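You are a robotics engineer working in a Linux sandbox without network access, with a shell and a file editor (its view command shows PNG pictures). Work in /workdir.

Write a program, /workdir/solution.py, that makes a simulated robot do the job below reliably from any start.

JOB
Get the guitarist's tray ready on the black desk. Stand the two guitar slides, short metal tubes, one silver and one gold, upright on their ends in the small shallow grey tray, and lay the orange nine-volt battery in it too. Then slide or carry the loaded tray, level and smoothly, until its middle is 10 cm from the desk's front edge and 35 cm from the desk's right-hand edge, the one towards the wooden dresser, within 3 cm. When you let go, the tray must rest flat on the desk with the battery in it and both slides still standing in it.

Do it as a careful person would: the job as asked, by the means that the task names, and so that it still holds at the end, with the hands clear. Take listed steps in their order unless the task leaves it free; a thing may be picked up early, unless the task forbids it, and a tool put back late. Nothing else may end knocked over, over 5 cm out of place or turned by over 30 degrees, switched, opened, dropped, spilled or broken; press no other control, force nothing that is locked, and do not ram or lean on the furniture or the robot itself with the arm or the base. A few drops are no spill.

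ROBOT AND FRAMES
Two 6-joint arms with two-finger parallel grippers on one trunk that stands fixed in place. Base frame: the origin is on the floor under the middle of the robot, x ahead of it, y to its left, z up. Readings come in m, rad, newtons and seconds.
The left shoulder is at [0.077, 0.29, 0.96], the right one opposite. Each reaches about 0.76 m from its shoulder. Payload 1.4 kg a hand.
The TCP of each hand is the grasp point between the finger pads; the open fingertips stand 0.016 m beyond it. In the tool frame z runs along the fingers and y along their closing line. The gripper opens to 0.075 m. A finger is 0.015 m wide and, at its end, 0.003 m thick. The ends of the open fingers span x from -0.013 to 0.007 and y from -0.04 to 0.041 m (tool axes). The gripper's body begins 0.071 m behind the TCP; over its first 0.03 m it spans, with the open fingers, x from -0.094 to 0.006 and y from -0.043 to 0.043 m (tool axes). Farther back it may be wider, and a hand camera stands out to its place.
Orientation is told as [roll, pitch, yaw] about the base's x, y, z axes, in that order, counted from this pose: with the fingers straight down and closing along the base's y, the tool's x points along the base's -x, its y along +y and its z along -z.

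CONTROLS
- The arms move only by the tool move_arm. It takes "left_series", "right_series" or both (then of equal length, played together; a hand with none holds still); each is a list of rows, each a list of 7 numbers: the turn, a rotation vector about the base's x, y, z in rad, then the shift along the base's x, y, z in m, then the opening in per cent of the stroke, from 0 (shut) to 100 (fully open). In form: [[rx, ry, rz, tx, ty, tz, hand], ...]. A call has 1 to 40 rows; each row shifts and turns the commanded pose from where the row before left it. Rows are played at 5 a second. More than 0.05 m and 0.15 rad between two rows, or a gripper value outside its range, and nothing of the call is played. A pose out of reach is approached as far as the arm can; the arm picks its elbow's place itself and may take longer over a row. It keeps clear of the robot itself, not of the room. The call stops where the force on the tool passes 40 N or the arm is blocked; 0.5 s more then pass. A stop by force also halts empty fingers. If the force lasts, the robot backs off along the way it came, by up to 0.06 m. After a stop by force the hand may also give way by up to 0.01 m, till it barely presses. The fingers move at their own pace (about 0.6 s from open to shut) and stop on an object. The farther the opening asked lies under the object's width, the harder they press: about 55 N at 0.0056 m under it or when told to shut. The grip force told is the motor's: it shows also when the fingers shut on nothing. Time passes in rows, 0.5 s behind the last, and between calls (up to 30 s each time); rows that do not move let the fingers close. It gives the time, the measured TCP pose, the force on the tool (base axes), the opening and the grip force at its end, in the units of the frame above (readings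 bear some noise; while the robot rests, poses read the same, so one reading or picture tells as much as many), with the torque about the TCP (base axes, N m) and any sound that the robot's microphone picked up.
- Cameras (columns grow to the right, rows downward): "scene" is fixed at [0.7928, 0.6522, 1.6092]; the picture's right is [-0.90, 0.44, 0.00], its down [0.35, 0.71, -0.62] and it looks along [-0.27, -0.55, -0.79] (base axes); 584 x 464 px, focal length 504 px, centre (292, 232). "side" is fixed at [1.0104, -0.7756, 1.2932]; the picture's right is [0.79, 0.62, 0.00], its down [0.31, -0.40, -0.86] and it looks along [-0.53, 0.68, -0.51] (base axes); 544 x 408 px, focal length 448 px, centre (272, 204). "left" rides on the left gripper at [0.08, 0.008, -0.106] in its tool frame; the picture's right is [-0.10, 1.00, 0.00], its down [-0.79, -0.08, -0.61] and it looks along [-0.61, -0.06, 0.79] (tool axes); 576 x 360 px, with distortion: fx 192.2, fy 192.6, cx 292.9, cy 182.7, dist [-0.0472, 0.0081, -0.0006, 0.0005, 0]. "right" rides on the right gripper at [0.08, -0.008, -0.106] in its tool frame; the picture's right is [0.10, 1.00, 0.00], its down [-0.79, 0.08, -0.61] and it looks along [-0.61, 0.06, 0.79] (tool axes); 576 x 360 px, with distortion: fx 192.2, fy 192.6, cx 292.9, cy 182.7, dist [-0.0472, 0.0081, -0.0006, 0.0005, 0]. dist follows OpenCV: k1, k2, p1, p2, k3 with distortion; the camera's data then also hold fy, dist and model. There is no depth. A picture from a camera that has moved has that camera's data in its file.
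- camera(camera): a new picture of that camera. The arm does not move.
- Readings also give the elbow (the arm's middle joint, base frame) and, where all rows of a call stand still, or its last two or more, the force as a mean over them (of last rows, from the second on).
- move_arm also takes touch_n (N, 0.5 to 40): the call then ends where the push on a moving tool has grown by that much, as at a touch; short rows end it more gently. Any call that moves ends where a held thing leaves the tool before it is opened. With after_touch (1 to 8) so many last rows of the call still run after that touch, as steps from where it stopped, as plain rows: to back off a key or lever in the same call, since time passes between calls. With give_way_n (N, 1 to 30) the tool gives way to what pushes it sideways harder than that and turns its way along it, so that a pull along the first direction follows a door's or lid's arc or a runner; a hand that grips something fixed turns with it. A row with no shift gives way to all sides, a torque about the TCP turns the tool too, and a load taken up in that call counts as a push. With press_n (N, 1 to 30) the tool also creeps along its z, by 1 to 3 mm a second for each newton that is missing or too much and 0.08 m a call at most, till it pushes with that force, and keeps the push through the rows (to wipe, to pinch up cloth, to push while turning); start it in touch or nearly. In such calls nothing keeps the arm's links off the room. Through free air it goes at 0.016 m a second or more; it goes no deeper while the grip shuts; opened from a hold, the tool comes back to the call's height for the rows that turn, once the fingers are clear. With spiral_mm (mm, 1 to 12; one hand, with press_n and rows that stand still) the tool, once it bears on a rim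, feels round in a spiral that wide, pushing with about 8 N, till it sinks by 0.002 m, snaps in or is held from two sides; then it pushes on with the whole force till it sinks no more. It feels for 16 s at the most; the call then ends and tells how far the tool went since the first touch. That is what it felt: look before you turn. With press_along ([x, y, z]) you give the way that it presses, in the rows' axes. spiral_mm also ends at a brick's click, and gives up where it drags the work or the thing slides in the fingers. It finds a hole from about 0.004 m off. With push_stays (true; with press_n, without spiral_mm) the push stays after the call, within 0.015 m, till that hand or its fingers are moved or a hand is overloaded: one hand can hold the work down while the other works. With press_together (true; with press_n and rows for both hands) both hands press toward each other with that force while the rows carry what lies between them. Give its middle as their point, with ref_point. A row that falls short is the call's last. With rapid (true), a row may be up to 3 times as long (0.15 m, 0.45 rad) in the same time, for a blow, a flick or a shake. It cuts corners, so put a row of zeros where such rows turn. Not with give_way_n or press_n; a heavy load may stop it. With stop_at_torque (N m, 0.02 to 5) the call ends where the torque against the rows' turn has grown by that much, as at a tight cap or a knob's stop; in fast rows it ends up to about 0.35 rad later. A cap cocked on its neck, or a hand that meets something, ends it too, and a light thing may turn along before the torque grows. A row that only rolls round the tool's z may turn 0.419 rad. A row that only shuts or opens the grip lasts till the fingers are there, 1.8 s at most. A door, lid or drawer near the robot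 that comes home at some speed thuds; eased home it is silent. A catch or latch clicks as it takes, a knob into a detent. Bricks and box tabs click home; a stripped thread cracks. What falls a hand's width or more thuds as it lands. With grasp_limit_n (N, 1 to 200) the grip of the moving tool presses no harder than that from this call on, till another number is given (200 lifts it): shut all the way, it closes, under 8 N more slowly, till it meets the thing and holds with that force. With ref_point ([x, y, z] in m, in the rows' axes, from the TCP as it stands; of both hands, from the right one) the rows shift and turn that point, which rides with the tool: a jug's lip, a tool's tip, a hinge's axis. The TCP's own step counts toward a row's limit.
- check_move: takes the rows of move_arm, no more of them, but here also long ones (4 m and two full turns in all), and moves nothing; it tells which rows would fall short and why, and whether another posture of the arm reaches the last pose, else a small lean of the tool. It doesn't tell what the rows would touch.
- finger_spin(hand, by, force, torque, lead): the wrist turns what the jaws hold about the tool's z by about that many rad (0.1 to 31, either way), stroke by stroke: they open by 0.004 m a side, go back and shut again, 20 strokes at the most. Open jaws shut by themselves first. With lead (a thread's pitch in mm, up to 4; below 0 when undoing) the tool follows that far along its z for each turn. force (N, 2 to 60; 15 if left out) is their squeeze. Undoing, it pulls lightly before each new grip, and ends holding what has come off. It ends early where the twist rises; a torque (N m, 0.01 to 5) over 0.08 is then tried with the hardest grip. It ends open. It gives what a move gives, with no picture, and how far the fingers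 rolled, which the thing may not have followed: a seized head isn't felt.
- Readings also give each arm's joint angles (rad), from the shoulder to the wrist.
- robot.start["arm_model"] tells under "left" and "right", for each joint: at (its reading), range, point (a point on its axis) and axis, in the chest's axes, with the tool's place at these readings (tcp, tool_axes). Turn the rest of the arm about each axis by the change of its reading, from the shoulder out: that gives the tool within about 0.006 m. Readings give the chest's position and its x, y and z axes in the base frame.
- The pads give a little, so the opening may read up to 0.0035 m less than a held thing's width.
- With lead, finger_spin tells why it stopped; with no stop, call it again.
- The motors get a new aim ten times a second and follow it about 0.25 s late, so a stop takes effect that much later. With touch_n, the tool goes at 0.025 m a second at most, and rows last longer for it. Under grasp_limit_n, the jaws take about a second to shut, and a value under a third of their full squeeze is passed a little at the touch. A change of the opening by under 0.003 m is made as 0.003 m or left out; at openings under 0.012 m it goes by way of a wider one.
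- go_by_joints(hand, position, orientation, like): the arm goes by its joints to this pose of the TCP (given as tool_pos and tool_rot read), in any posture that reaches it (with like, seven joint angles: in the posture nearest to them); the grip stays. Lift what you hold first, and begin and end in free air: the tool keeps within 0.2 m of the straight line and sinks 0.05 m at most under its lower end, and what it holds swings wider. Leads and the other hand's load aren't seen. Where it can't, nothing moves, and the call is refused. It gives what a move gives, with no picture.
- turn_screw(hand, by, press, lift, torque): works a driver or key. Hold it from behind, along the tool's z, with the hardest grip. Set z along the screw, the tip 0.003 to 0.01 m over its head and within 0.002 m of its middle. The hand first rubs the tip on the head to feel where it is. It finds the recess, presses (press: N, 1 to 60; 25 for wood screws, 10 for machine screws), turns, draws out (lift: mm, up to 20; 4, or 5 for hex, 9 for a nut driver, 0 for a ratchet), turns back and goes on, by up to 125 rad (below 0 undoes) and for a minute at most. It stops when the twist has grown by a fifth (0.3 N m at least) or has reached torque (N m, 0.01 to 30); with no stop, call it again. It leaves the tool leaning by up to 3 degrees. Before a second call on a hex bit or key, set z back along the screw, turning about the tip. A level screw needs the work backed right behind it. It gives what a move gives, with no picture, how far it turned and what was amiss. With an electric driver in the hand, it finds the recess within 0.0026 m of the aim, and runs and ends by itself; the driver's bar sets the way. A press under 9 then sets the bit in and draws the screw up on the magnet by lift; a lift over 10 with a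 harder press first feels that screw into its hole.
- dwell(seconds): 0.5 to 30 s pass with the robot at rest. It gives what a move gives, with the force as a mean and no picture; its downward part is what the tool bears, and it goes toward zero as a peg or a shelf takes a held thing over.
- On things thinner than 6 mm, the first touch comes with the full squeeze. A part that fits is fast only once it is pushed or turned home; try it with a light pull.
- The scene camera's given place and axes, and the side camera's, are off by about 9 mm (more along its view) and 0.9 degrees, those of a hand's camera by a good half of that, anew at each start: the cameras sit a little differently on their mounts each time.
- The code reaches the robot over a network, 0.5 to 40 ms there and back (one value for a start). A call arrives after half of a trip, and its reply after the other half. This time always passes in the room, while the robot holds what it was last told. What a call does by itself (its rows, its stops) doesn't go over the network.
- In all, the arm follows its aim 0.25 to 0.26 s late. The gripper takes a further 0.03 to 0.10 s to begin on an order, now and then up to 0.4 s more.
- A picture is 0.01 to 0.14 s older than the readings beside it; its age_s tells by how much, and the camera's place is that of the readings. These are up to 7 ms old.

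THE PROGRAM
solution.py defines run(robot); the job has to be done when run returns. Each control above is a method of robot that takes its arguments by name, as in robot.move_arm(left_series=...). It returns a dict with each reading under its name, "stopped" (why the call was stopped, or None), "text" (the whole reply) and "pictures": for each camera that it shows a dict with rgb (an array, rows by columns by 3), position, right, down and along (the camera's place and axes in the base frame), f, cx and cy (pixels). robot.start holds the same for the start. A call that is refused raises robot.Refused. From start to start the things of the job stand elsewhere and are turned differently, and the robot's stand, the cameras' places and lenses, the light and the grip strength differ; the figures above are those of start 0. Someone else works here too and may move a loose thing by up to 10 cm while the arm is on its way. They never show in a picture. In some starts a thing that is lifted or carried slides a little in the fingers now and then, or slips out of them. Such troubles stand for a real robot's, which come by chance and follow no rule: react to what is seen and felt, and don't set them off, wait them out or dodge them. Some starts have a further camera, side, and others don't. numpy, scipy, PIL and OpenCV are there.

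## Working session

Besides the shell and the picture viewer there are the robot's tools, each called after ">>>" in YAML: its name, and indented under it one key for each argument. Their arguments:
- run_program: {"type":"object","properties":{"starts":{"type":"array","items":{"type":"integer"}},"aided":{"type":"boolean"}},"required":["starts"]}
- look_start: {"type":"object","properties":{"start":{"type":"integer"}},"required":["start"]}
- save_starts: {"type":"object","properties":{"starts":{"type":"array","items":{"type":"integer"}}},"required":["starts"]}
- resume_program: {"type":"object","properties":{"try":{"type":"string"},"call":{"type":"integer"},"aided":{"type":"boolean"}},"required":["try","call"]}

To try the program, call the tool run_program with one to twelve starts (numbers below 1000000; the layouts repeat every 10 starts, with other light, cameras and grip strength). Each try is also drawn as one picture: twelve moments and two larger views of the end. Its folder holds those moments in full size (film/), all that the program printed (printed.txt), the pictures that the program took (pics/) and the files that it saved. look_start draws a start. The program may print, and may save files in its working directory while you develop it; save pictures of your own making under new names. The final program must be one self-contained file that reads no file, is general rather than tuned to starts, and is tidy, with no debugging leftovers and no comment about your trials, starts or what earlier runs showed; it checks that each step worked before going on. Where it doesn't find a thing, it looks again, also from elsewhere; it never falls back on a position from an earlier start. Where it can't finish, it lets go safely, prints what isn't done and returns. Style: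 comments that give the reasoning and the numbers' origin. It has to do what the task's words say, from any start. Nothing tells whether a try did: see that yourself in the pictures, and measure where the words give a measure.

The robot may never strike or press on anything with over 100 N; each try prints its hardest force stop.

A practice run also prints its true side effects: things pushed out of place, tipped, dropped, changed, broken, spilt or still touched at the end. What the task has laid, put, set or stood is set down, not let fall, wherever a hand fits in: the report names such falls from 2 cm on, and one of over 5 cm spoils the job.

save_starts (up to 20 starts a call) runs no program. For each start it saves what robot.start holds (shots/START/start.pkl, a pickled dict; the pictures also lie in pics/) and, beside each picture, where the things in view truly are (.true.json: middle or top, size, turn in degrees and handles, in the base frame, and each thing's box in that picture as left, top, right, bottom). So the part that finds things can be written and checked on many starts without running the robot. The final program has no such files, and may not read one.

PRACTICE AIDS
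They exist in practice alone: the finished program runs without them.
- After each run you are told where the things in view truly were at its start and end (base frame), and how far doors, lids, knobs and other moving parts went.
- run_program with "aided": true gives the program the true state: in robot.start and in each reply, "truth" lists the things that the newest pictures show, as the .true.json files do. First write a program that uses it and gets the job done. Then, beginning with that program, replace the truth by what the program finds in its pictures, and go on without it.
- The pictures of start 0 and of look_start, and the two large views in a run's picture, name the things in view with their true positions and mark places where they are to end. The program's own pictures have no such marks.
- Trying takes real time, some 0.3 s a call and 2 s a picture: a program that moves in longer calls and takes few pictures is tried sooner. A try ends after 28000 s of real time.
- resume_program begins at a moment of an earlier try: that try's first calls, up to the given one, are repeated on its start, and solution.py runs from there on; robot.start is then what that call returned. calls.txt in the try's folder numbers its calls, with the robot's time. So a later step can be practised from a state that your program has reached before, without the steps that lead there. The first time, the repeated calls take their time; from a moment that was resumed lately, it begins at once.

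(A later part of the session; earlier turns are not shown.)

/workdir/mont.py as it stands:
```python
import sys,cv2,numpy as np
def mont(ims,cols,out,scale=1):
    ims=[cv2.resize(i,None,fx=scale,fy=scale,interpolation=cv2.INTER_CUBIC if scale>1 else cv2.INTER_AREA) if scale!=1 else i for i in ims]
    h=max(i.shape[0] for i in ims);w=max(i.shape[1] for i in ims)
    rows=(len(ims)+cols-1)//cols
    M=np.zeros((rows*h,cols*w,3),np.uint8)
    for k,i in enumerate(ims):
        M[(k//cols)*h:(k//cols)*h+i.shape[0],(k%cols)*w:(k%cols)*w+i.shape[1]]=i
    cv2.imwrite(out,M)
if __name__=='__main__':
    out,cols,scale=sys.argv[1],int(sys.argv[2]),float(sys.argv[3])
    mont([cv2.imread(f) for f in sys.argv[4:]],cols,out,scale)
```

```bash
cd /workdir; python3 -c "
import pickle
L=pickle.load(open('runs/002_start0/log.pkl','rb'))
for tag,r in L[:5]:
    print(tag,r['taken'], {k:v for k,v in list(r['pictures'].values())[0].items() if k in('position','along','age_s')})
    print([(t['name'],t.get('box')) for t in r['truth']])
"; python3 mont.py tmp/a.png 2 1.5 runs/002_start0/pics/{003,007,021}_left.png runs/002_start0/pics/028_right.png
```

```text
a  {'position': array([0.3439, 0.1318, 1.076 ]), 'along': array([ 0.6209, -0.0583, -0.7817]), 'age_s': 0.034}
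[('guitar slide', None), ('cell tray', None), ('guitar slide', None), ('nine volt battery', None), ('desk top', None), ('acoustic guitar low e tuning peg', None), ('acoustic guitar a string tuning peg', None), ('acoustic guitar d string tuning peg', None), ('fader controller new button', None), ('keys fader', None), ('fader controller loop button', None), ('vocal fader', None), ('desk pull-out board', None), ('bass fader', None), ('guitar fader', None), ('click fader', None)]
b  {'position': array([0.3539, 0.1319, 1.0691]), 'along': array([ 0.6246, -0.0619, -0.7785]), 'age_s': 0.053}
[('guitar slide', None), ('cell tray', None), ('guitar slide', None), ('nine volt battery', None), ('desk top', None), ('acoustic guitar low e tuning peg', None), ('acoustic guitar a string tuning peg', None), ('acoustic guitar d string tuning peg', None), ('fader controller new button', None), ('keys fader', None), ('fader controller loop button', None), ('vocal fader', None), ('desk pull-out board', None), ('guitar fader', None), ('bass fader', None), ('click fader', None)]
c  {'position': array([0.3603, 0.1317, 1.0652]), 'along': array([ 0.6248, -0.0608, -0.7784]), 'age_s': 0.049}
[('guitar slide', None), ('cell tray', None), ('guitar slide', None), ('nine volt battery', None), ('desk top', None), ('acoustic guitar low e tuning peg', None), ('acoustic guitar a string tuning peg', None), ('acoustic guitar d string tuning peg', None), ('fader controller new button', None), ('keys fader', None), ('fader controller loop button', None), ('vocal fader', None), ('desk pull-out board', None), ('guitar fader', None), ('bass fader', None), ('click fader', None)]
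d  {'position': array([0.3607, 0.1312, 1.0642]), 'along': array([ 0.6234, -0.0604, -0.7796]), 'age_s': 0.035}
[('guitar slide', None), ('cell tray', None), ('guitar slide', None), ('nine volt battery', None), ('desk top', None), ('acoustic guitar low e tuning peg', None), ('acoustic guitar a string tuning peg', None), ('acoustic guitar d string tuning peg', None), ('fader controller new button', None), ('keys fader', None), ('fader controller loop button', None), ('vocal fader', None), ('desk pull-out board', None), ('guitar fader', None), ('bass fader', None), ('click fader', None)]
e  {'position': array([0.3669, 0.1285, 1.0573]), 'along': array([ 0.6298, -0.0632, -0.7742]), 'age_s': 0.032}
[('guitar slide', None), ('cell tray', None), ('guitar slide', None), ('nine volt battery', None), ('desk top', None), ('acoustic guitar low e tuning peg', None), ('acoustic guitar a string tuning peg', None), ('acoustic guitar d string tuning peg', None), ('fader controller new button', None), ('keys fader', None), ('fader controller loop button', None), ('vocal fader', None), ('desk pull-out board', None), ('guitar fader', None), ('bass fader', None), ('click fader', None)]
```

View /workdir/tmp/a.png

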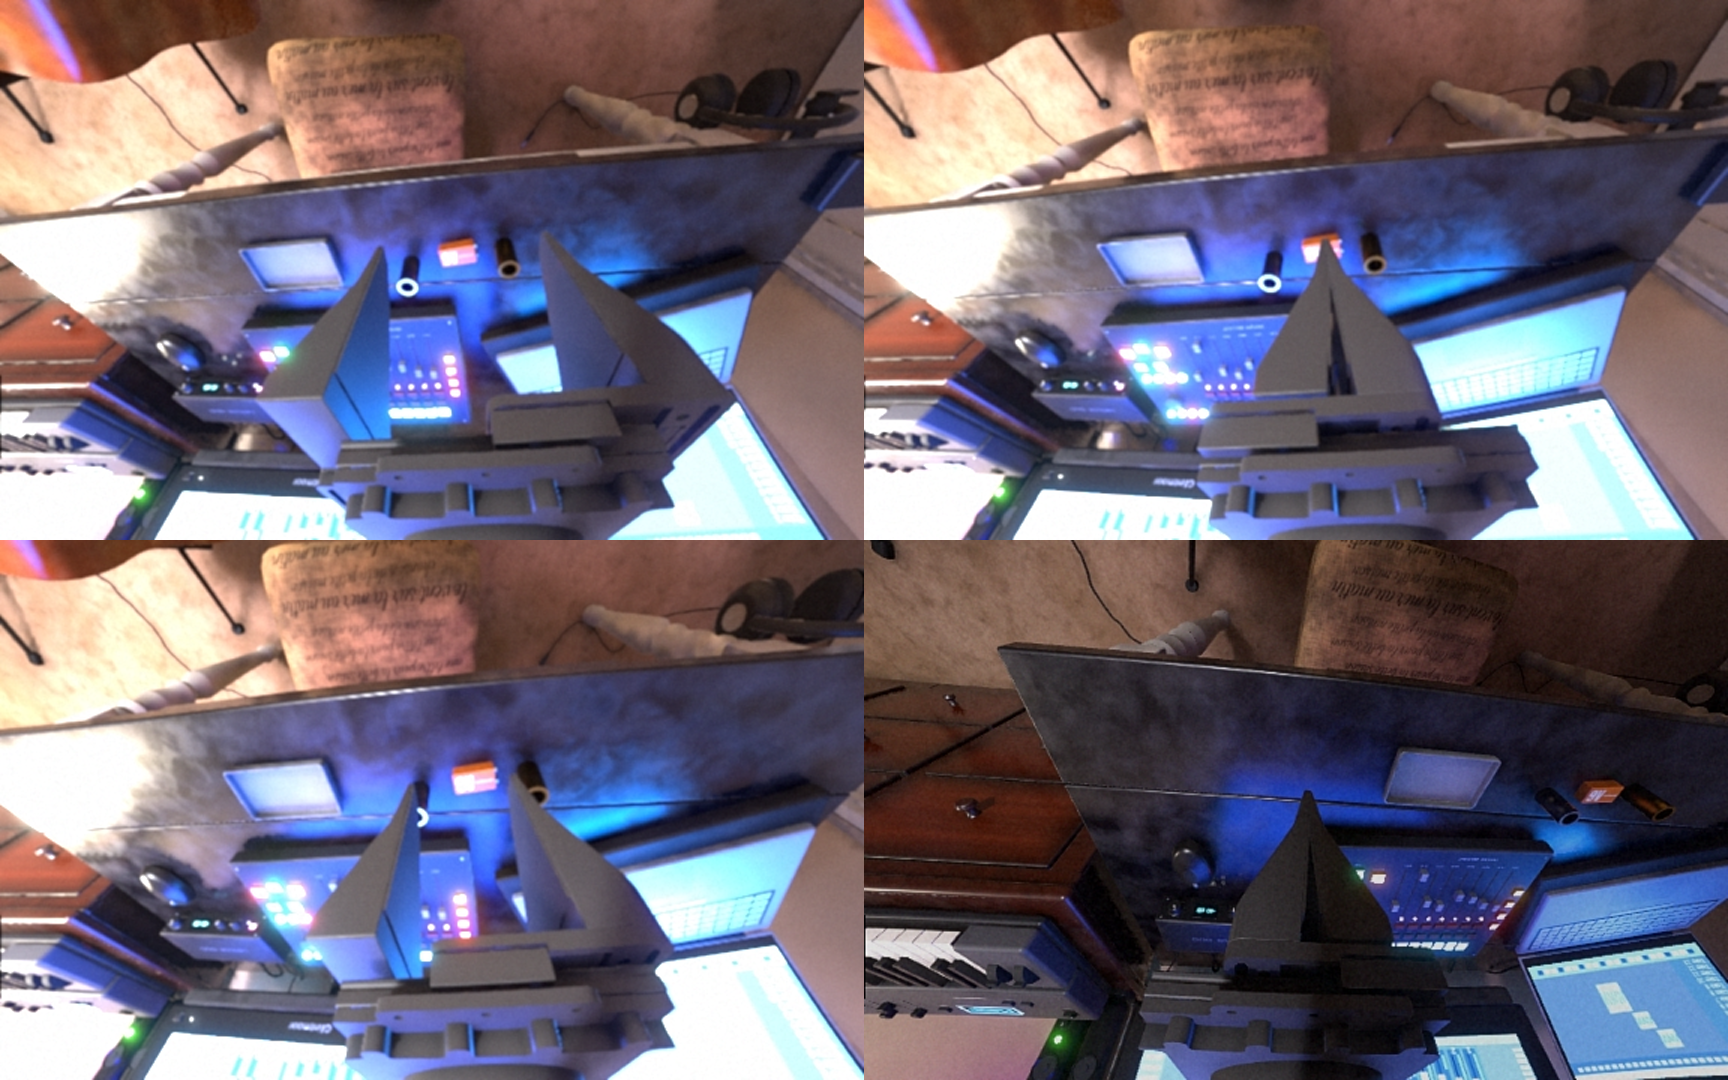

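```bash
cd /workdir; cat > solution.py <<'E'
import numpy as np, pickle
from scipy.spatial.transform import Rotation as Rot
R0=np.diag([-1.,1,-1])
def rot(rpy): return Rot.from_euler('xyz',rpy).as_matrix()@R0
def lean(yaw,tilt): return Rot.from_euler('yz',[-tilt,yaw]).as_matrix()@R0
LOG=[]
def run(robot):
    st={'r':robot.start}
    cmd={h:[np.array(robot.start[h+'_tool_pos']),rot(robot.start[h+'_tool_rot'])] for h in('left','right')}
    def go(h,p,R,op=100,step=0.03,**k):
        p0,Ra=cmd[h]; p=np.array(p,float)
        d=p-p0; w=Rot.from_matrix(R@Ra.T).as_rotvec()
        n=int(max(1,np.ceil(np.linalg.norm(d)/step),np.ceil(np.linalg.norm(w)/0.12)))
        rows=[list(w/n)+list(d/n)+[op]]*n
        r=robot.move_arm(**{h+'_series':rows},**k); st['r']=r; cmd[h]=[p,R]
        print('go',h,np.round(p,3),'err',np.round(1000*(r[h+'_tool_pos']-p),1),np.degrees(Rot.from_matrix(rot(r[h+'_tool_rot'])@R.T).as_rotvec()).round(1),r[h+'_force'],r['stopped'],r['clock'])
        return r
    def cam(h,tag):
        r=robot.camera(camera=h); LOG.append((tag,h,r['pictures'][h],{k:v for k,v in st['r'].items() if k not in('truth','pictures')},r['truth'])); return r
    T=robot.start['truth']
    tray=np.array([t for t in T if t['name']=='cell tray'][0]['centre'])
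    bat=np.array([t for t in T if t['name']=='nine volt battery'][0]['centre'])
    sl=[np.array(c) for c in sorted([t['centre'] for t in T if t['name']=='guitar slide'],key=lambda c:c[1])]
    D=np.radians
    def rad(h,p): return np.arctan2(p[1]-(.3 if h=='left' else -.3),p[0]-.06)
    go('right',[0.30,-0.28,1.0],R0)
    h='left'
    X=tray[0]
    for y in (0.3,0.2,0.1): go(h,[X-0.11,y,0.90],lean(0,0),0); cam(h,'s')
    go(h,[X-0.07,0.1,0.90],lean(D(-20),D(20)),0); cam(h,'s')
    go(h,[X-0.07,0.0,0.90],lean(D(-35),D(30)),0); cam(h,'s')
    for o,t in ((sl[1],20),(sl[0],40)):
        R=lean(rad(h,o),D(t))
        go(h,[o[0],o[1],0.90],R,100); cam(h,'o')
        go(h,[o[0],o[1],0.86],R,100); cam(h,'o')
        go(h,[o[0],o[1],0.83],R,100); cam(h,'o')
        go(h,[o[0],o[1],0.80],R,100); cam(h,'o')
        go(h,[o[0],o[1],0.88],R,100)
    R=lean(rad(h,tray),D(45))
    for z in (0.88,0.83,0.80): go(h,[tray[0],tray[1],z],R,40); cam(h,'t')
    go(h,[tray[0],tray[1],0.88],R,40)
    R=lean(rad(h,bat),D(35))
    for z in (0.88,0.82): go(h,[bat[0],bat[1],z],R,100); cam(h,'b')
    go(h,[bat[0],bat[1],0.9],R,100)
    go(h,[0.33,0.3,0.98],R0,100)
    h='right'
    for y in (-0.35,-0.25,-0.15): go(h,[X-0.11,y,0.90],lean(0,0),0); cam(h,'s')
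    R=lean(rad(h,tray),D(20))
    for z in (0.88,0.83,0.80): go(h,[tray[0],tray[1],z],R,40); cam(h,'t')
    go(h,[tray[0],tray[1],0.88],R,100)
    o=sl[0]; R=lean(rad(h,o),D(40))
    for z in (0.88,0.84,0.80): go(h,[o[0],o[1],z],R,100); cam(h,'o')
    go(h,[o[0],o[1],0.9],R,100)
    pickle.dump(LOG,open('log.pkl','wb'))
E
```

```text
(no output)
```

>>> run_program:
  starts: [6]
  aided: true

```text
start 6: the program ran to its end; ended at 47 s after 62 calls; force stops 0; side effects: none; picture: runs/003_start6/film.png
truly, at the start (base frame, m): guitar slide middle [0.521, 0.082, 0.785], turned -55.0 degrees; cell tray middle [0.511, -0.131, 0.767], turned -90.0 degrees; guitar slide middle [0.506, 0.157, 0.785], turned 15.0 degrees; nine volt battery middle [0.443, 0.262, 0.768], turned -54.0 degrees; desk top top [0.495, -0.015, 0.76], turned -90.0 degrees; click fader middle [0.655, -0.091, 0.802], slid to -0.0 (shut 0.0, open 0.1); fader controller rewind button middle [0.668, -0.156, 0.799], slid to -0.0 (shut 0.0, open 0.002); fader controller play button middle [0.661, -0.189, 0.798], slid to -0.0 (shut 0.0, open 0.002); fader controller record button middle [0.672, -0.221, 0.799], slid to -0.0 (shut 0.0, open 0.002); fader controller new button middle [0.69, 0.087, 0.802], slid to -0.0 (shut 0.0, open 0.002); desk pull-out board middle [0.64, 0.0, 0.717], slid to 0.0 (shut 0.0, open 0.26); bass fader middle [0.698, -0.016, 0.807], slid to 0.045 (shut 0.0, open 0.1); fader controller stop button middle [0.707, -0.175, 0.803], slid to -0.0 (shut 0.0, open 0.002); echo fader middle [0.714, -0.064, 0.808], slid to 0.06 (shut 0.0, open 0.1); keys fader middle [0.702, 0.009, 0.807], slid to 0.05 (shut 0.0, open 0.1); fader controller marker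 button middle [0.708, -0.212, 0.803], slid to -0.0 (shut 0.0, open 0.002)
truly, at the end (base frame, m): guitar slide middle [0.521, 0.082, 0.785], turned -55.0 degrees; cell tray middle [0.511, -0.131, 0.767], turned -90.0 degrees; guitar slide middle [0.506, 0.157, 0.785], turned 15.0 degrees; nine volt battery middle [0.443, 0.262, 0.768], turned -54.0 degrees; desk top top [0.495, -0.015, 0.76], turned -90.0 degrees; fader controller new button middle [0.69, 0.087, 0.802], slid to -0.0 (shut 0.0, open 0.002); keys fader middle [0.702, 0.009, 0.807], slid to 0.05 (shut 0.0, open 0.1); fader controller loop button middle [0.719, 0.088, 0.805], slid to -0.0 (shut 0.0, open 0.002); vocal fader middle [0.72, 0.059, 0.809], slid to 0.07 (shut 0.0, open 0.1); guitar fader middle [0.716, 0.034, 0.809], slid to 0.065 (shut 0.0, open 0.1); bass fader middle [0.698, -0.016, 0.807], slid to 0.045 (shut 0.0, open 0.1); desk pull-out board middle [0.64, 0.0, 0.717], slid to 0.0 (shut 0.0, open 0.26); click fader middle [0.655, -0.091, 0.802], slid to -0.0 (shut 0.0, open 0.1); fader controller save button middle [0.749, 0.089, 0.808], slid to -0.0 (shut 0.0, open 0.002); drums fader middle [0.723, -0.039, 0.809], slid to 0.07 (shut 0.0, open 0.1); echo fader middle [0.714, -0.064, 0.808], slid to 0.06 (shut 0.0, open 0.1)
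truly, parts that move: click fader slides from 0 (shut) to 100 (open) mm: -0 at the start, -0 to -0 on the way, -0 at the end; fader controller rewind button slides from 0 (shut) to 2 (open) mm: -0 at the start, -0 to -0 on the way, -0 at the end; fader controller play button slides from 0 (shut) to 2 (open) mm: -0 at the start, -0 to -0 on the way, -0 at the end; fader controller record button slides from 0 (shut) to 2 (open) mm: -0 at the start, -0 to -0 on the way, -0 at the end; fader controller new button slides from 0 (shut) to 2 (open) mm: -0 at the start, -0 to -0 on the way, -0 at the end; desk pull-out board slides from 0 (shut) to 260 (open) mm: 0 at the start, 0 to 0 on the way, 0 at the end; bass fader slides from 0 (shut) to 100 (open) mm: 45 at the start, 45 to 45 on the way, 45 at the end; fader controller stop button slides from 0 (shut) to 2 (open) mm: -0 at the start, -0 to -0 on the way, -0 at the end
 6.2] [ 0.1 -0.5  0.2] [-4.7, 1.1, 1.0] None 13.0
go left [0.506 0.157 0.8  ] err [0.4 0.6 5.2] [ 0.3 -0.3  0.3] [-2.8, 1.3, 2.2] None 13.8
go left [0.506 0.157 0.88 ] err [-1.3  1.  -7.3] [0.5 0.8 0.2] [-4.7, 0.9, -1.7] None 14.9
go left [0.521 0.082 0.9  ] err [-0.7  0.2 -6.9] [0.3 1.2 0.1] [1.8, -0.5, -0.7] None 16.3
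go left [0.521 0.082 0.86 ] err [ 2.  -1.   6.9] [-0.5 -0.5  0.1] [0.5, 0.5, 3.1] None 17.2
go left [0.521 0.082 0.83 ] err [ 2.  -1.   6.1] [-0.4 -0.4  0.1] [0.5, -0.4, 3.0] None 18.2
go left [0.521 0.082 0.8  ] err [ 2.8 -1.2  5.3] [-0.3 -0.2  0.3] [0.8, 0.1, 2.7] None 18.9
go left [0.521 0.082 0.88 ] err [-0.4 -0.7 -6.8] [0.  0.6 0.1] [-0.4, -0.6, -1.5] None 20.1
go left [ 0.511 -0.131  0.88 ] err [0.9 2.7 5.3] [-0.5 -0.4  0.5] [-9.6, 9.9, -0.3] None 22.2
go left [ 0.511 -0.131  0.83 ] err [1.8 0.1 8.7] [-0.4 -0.2  0.4] [-6.1, 5.7, 1.5] None 23.2
go left [ 0.511 -0.131  0.8  ] err [ 1.9 -0.1  6.8] [-0.4 -0.2  0.4] [-0.3, -0.6, 1.9] None 23.9
go left [ 0.511 -0.131  0.88 ] err [-0.7  2.4 -9.8] [0.3 0.5 0.4] [-2.8, 3.3, -2.7] None 25.1
go left [0.443 0.262 0.88 ] err [ 1.1  1.6 -0.2] [ 0.1 -0.2  0.2] [4.9, -0.9, -0.9] None 28.4
go left [0.443 0.262 0.82 ] err [2.  1.  5.9] [ 0.1 -0.3  0.1] [-0.2, 0.0, 3.2] None 29.6
go left [0.443 0.262 0.9  ] err [-3.9  1.2 -5.4] [0.1 0.6 0.1] [-0.2, -0.4, -1.9] None 30.8
go left [0.33 0.3  0.98] err [-1.3 -0.3  0.7] [-0.1 -0.3 -0. ] [-6.4, -0.2, -3.6] None 32.6
go right [ 0.401 -0.35   0.9  ] err [-3.8 -1.   1.6] [-0.2  0.4  0. ] [-5.8, 1.6, -0.3] None 34.3
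go right [ 0.401 -0.25   0.9  ] err [-3.  -2.8  1.3] [-0.   0.2  0.3] [-4.8, -1.4, -0.8] None 35.7
go right [ 0.401 -0.15   0.9  ] err [-1.9 -0.3  2. ] [ 0.5 -0.3  0.3] [-4.0, -1.5, -1.1] None 37.0
go right [ 0.511 -0.131  0.88 ] err [-4.3  0.2  2.9] [-0.3  0.4 -0.4] [-5.8, -1.6, -0.9] None 38.6
go right [ 0.511 -0.131  0.83 ] err [1.6 2.6 8.2] [ 0.1 -0.6 -0.1] [4.7, 2.9, 1.7] None 39.6
go right [ 0.511 -0.131  0.8  ] err [1.1 2.2 5.9] [ 0.2 -0.5 -0. ] [-0.6, 0.2, 2.6] None 40.3
go right [ 0.511 -0.131  0.88 ] err [-2.1  0.2 -7.6] [-0.3  0.8 -0. ] [-3.3, -0.9, -3.0] None 41.5
go right [0.521 0.082 0.88 ] err [-0.2 -4.2  1.4] [ 0.2  0.3 -0.4] [-8.8, -7.8, -1.2] None 43.6
go right [0.521 0.082 0.84 ] err [ 2.3 -0.9  9.2] [ 0.8 -0.4 -0.4] [5.5, 3.1, 1.4] None 44.6
go right [0.521 0.082 0.8  ] err [ 2.3 -0.6  8.2] [ 0.7 -0.2 -0.4] [-0.2, 0.5, 2.2] None 45.5
go right [0.521 0.082 0.9  ] err [ -1.2  -4.  -12.4] [-0.3  1.  -0.4] [-4.1, -4.4, -3.2] None 46.9
```

```bash
cd /workdir; python3 -c "
import pickle,cv2,numpy as np
from mont import mont
L=pickle.load(open('runs/003_start6/log.pkl','rb'))
ims=[cv2.rotate(l[2]['rgb'][...,::-1].copy(),cv2.ROTATE_180) for l in L]
for i,m in enumerate(ims): cv2.putText(m,str(i),(5,20),0,0.7,(0,255,0),2)
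print(len(ims))
mont(ims[1:16],3,'tmp/a.png')
mont(ims[16:],3,'tmp/b.png')
"
```

```text
27
```

View /workdir/tmp/a.png

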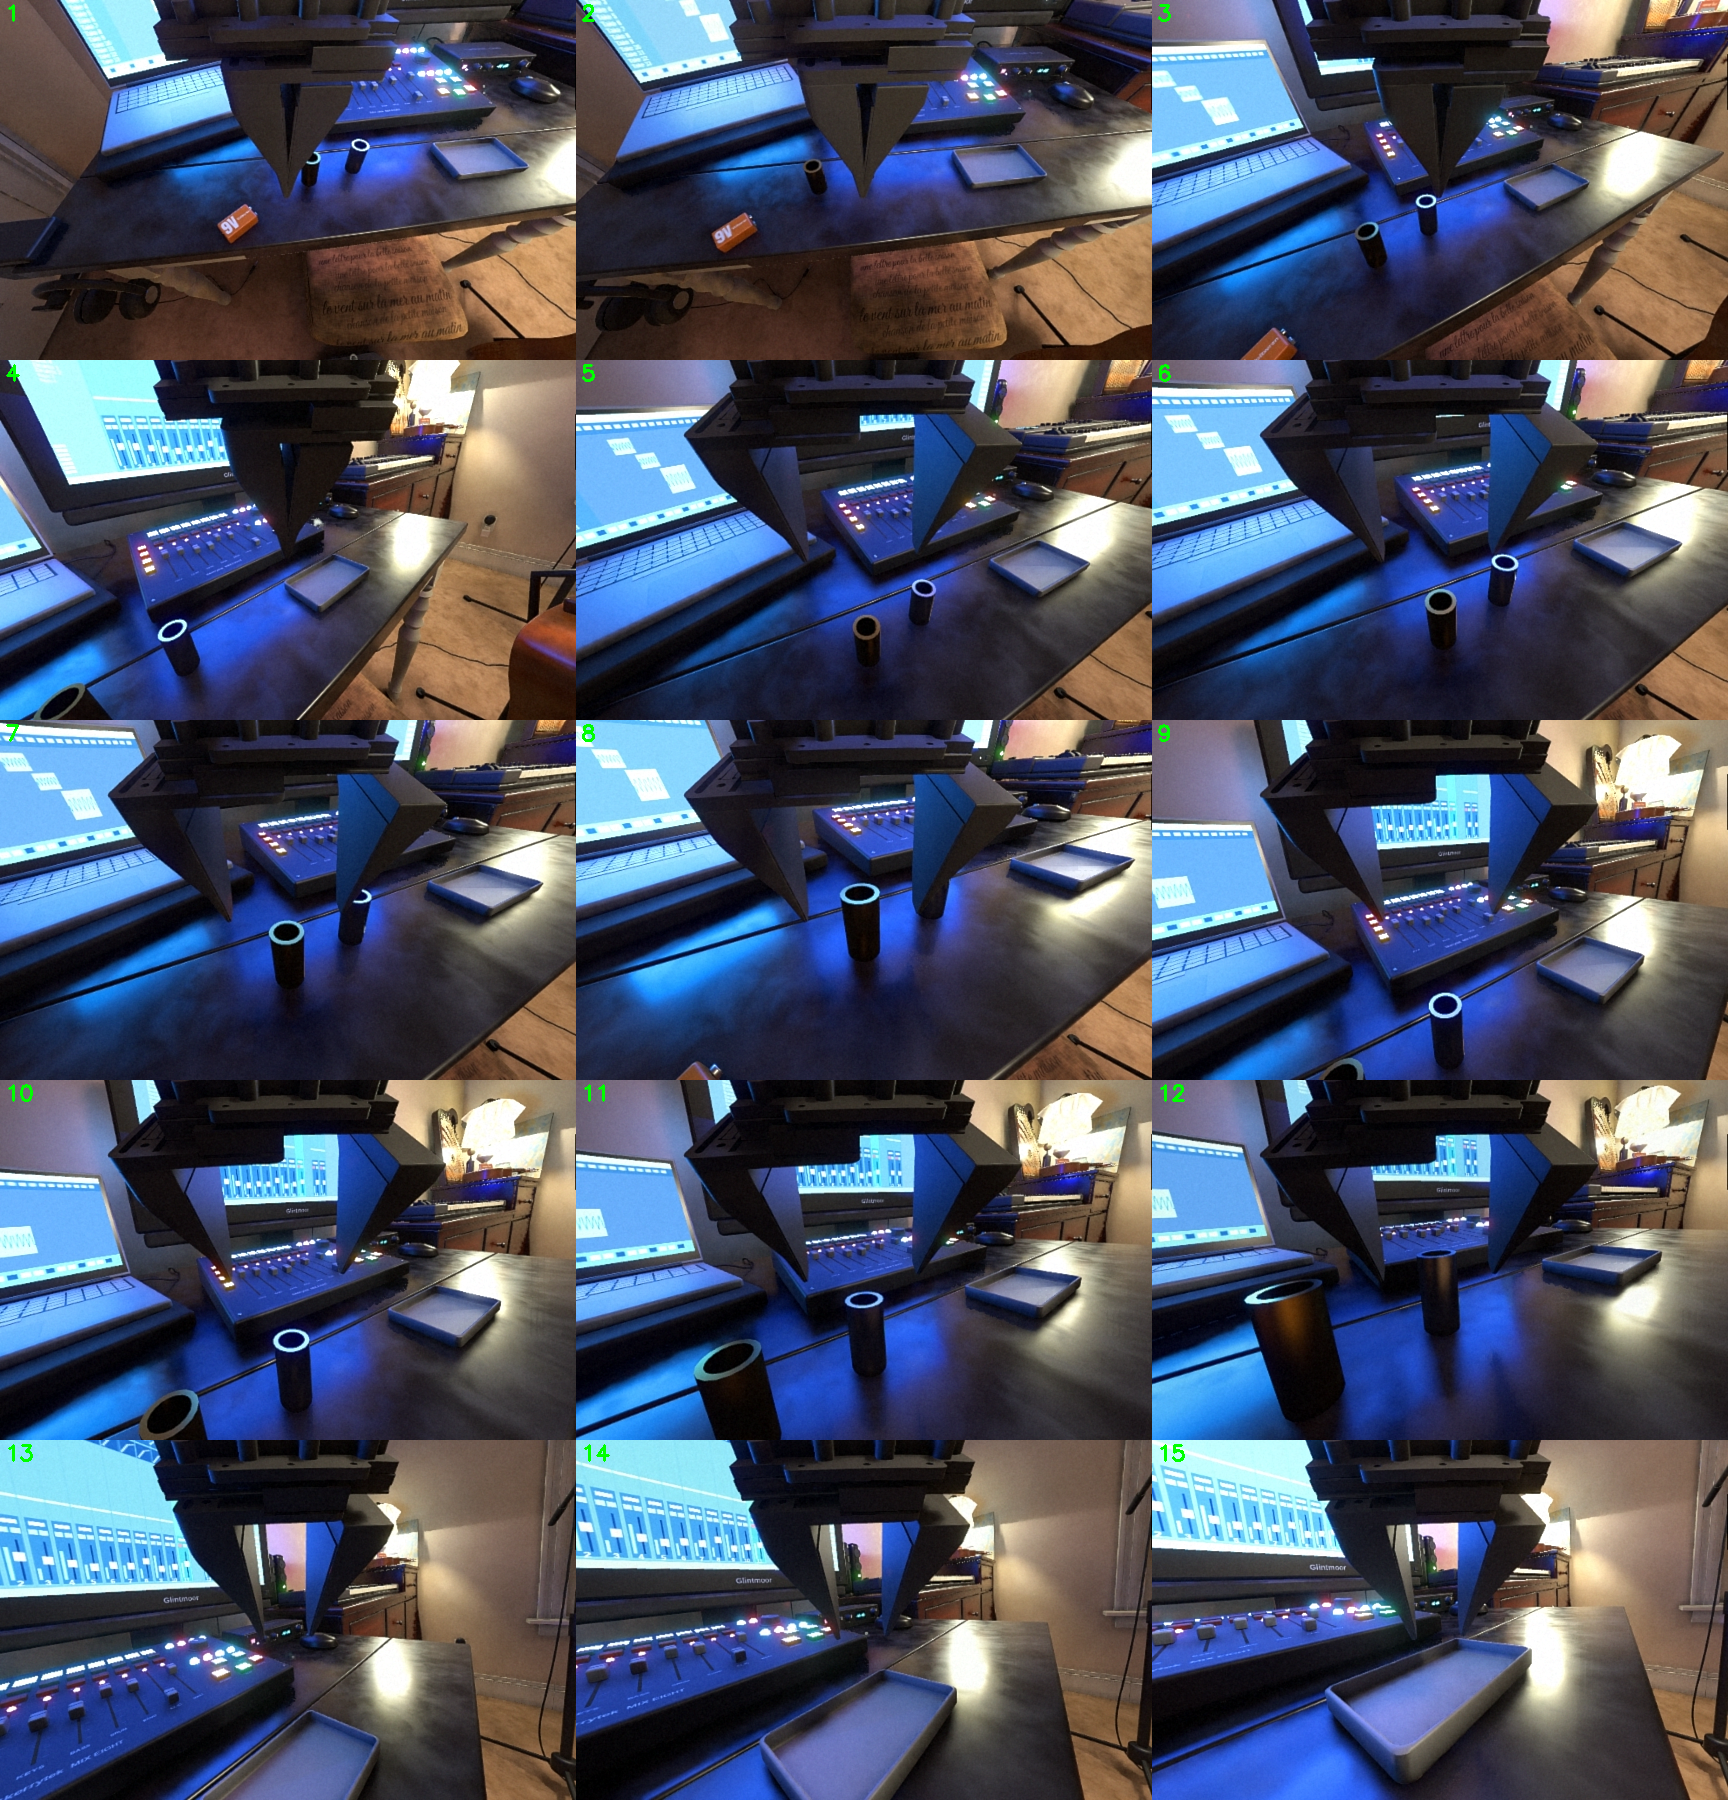

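View /workdir/tmp/b.png

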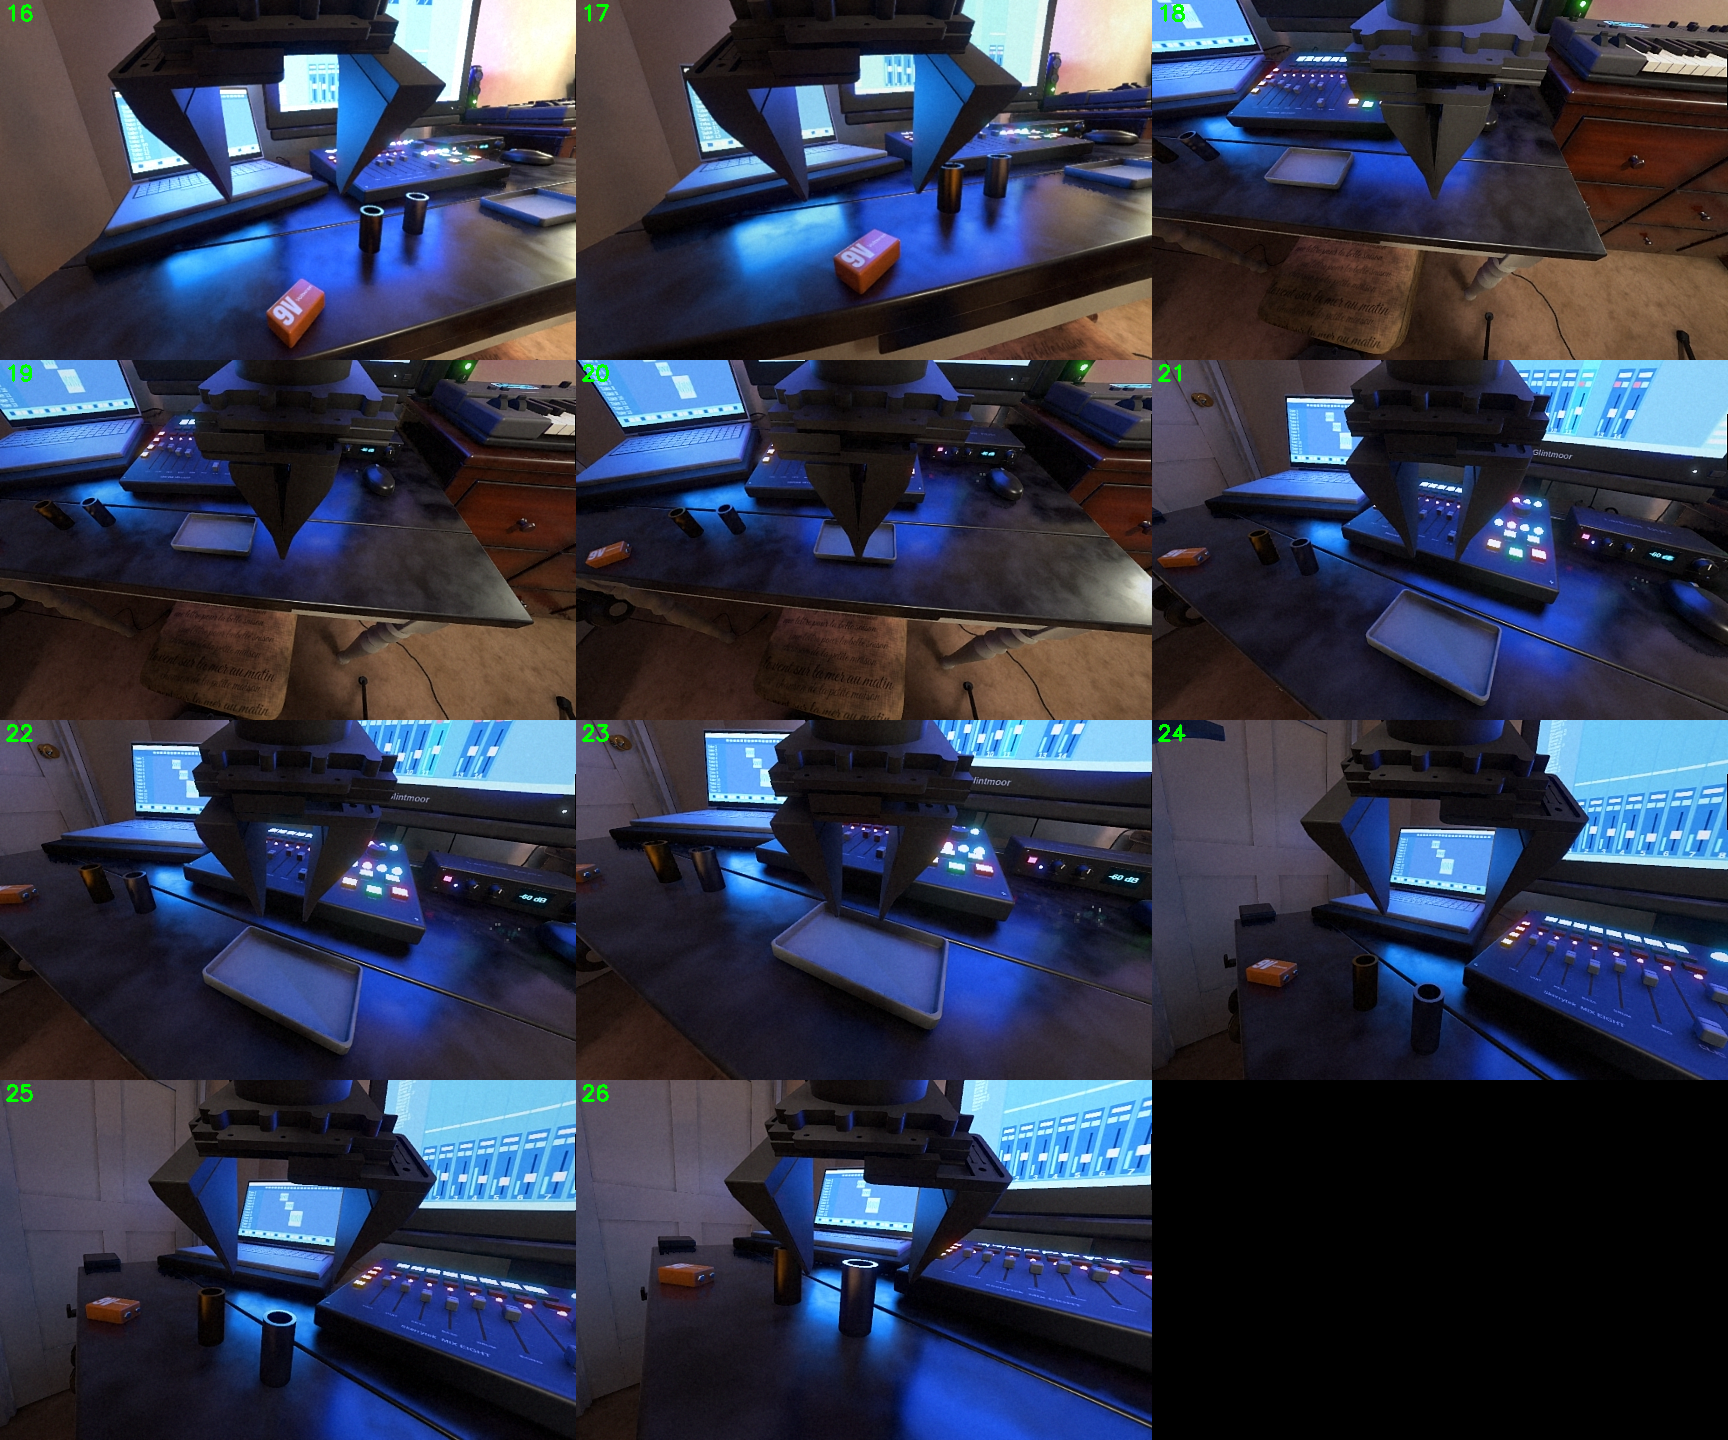

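```bash
cd /workdir; cat > geo.py <<'E'
import numpy as np, cv2
class Cam:
    def __init__(s,p):
        s.rgb=p['rgb']; s.t=np.array(p['position'],float)
        u,_,v=np.linalg.svd(np.array([p['right'],p['down'],p['along']]).T); s.R=u@v
        s.K=np.array([[p['f'],0,p['cx']],[0,p.get('fy',p['f']),p['cy']],[0,0,1.]]); s.d=np.array(p.get('dist',np.zeros(5)),float)
    def proj(s,P,R=None,t=None):
        R=s.R if R is None else R; t=s.t if t is None else t
        q=(np.asarray(P)-t)@R; z=np.maximum(q[...,2],1e-3); x=q[...,0]/z;y=q[...,1]/z; r=np.minimum(x*x+y*y,5); k1,k2,p1,p2,k3=s.d
        g=1+r*(k1+r*(k2+r*k3))
        return np.stack([s.K[0,0]*(x*g+2*p1*x*y+p2*(r+2*x*x))+s.K[0,2],s.K[1,1]*(y*g+p1*(r+2*y*y)+2*p2*x*y)+s.K[1,2]],-1)
    def norm(s,uv):
        q=cv2.undistortPointsIter(np.asarray(uv,float).reshape(-1,1,2),s.K,s.d,None,None,(3,30,1e-7))[:,0]; return np.c_[q,np.ones(len(q))]
def circle(c,r,z,n=40):
    a=np.linspace(0,2*np.pi,n); return np.c_[c[0]+r*np.cos(a),c[1]+r*np.sin(a),np.full(n,z)]
def rect(c,yaw,L,W,z):
    k=np.array([[1,1],[-1,1],[-1,-1],[1,-1],[1,1]])*[L/2,W/2]; k=np.concatenate([np.linspace(k[i],k[i+1],10) for i in range(4)])
    R=np.array([[np.cos(yaw),-np.sin(yaw)],[np.sin(yaw),np.cos(yaw)]]); return np.c_[k@R.T+c[:2],np.full(len(k),z)]
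def models(T):
    out=[]
    for t in T:
        if t['name']=='guitar slide': out+=[circle(t['centre'],.0125,t['centre'][2]+.025),circle(t['centre'],.0125,t['centre'][2]-.025)]
        if t['name']=='cell tray': out+=[rect(np.array(t['centre']),np.radians(t['yaw']),.125,.075,.774)]
        if t['name']=='nine volt battery': out+=[rect(np.array(t['centre']),np.radians(t['yaw']),.048,.026,t['centre'][2]+.0085)]
        if t['name']=='desk top':
            x,y=t['top'][0]-.088,t['top'][1]-.57
            out+=[np.linspace([x,y,.76],[x,y+1.1,.76],60),np.linspace([x,y,.76],[x+.5,y,.76],30)]
    return out
def draw(c,curves,s=2,R=None,t=None,gamma=.6,col=(0,255,0),im=None):
    if im is None: im=cv2.resize((255*(c.rgb[...,::-1]/255.)**gamma).astype(np.uint8),None,fx=s,fy=s,interpolation=cv2.INTER_CUBIC)
    for P in curves:
        ok=((P-(c.t if t is None else t))@(c.R if R is None else R))[:,2]>0.03
        uv=(c.proj(P[ok],R,t)+.5)*s-.5
        if len(uv)>1: cv2.polylines(im,[np.round(np.clip(uv,-5000,5000)*16).astype(np.int32)],False,col,1,cv2.LINE_AA,4)
    return im
E
python3 -c "
import pickle
from geo import *
from mont import mont
L=pickle.load(open('runs/003_start6/log.pkl','rb'))
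mont([cv2.rotate(draw(Cam(L[i][2]),models(L[i][4]),1.5),cv2.ROTATE_180) for i in (1,6,11,14,19,22)],2,'tmp/a.png')
"
```

```text
(no output)
```

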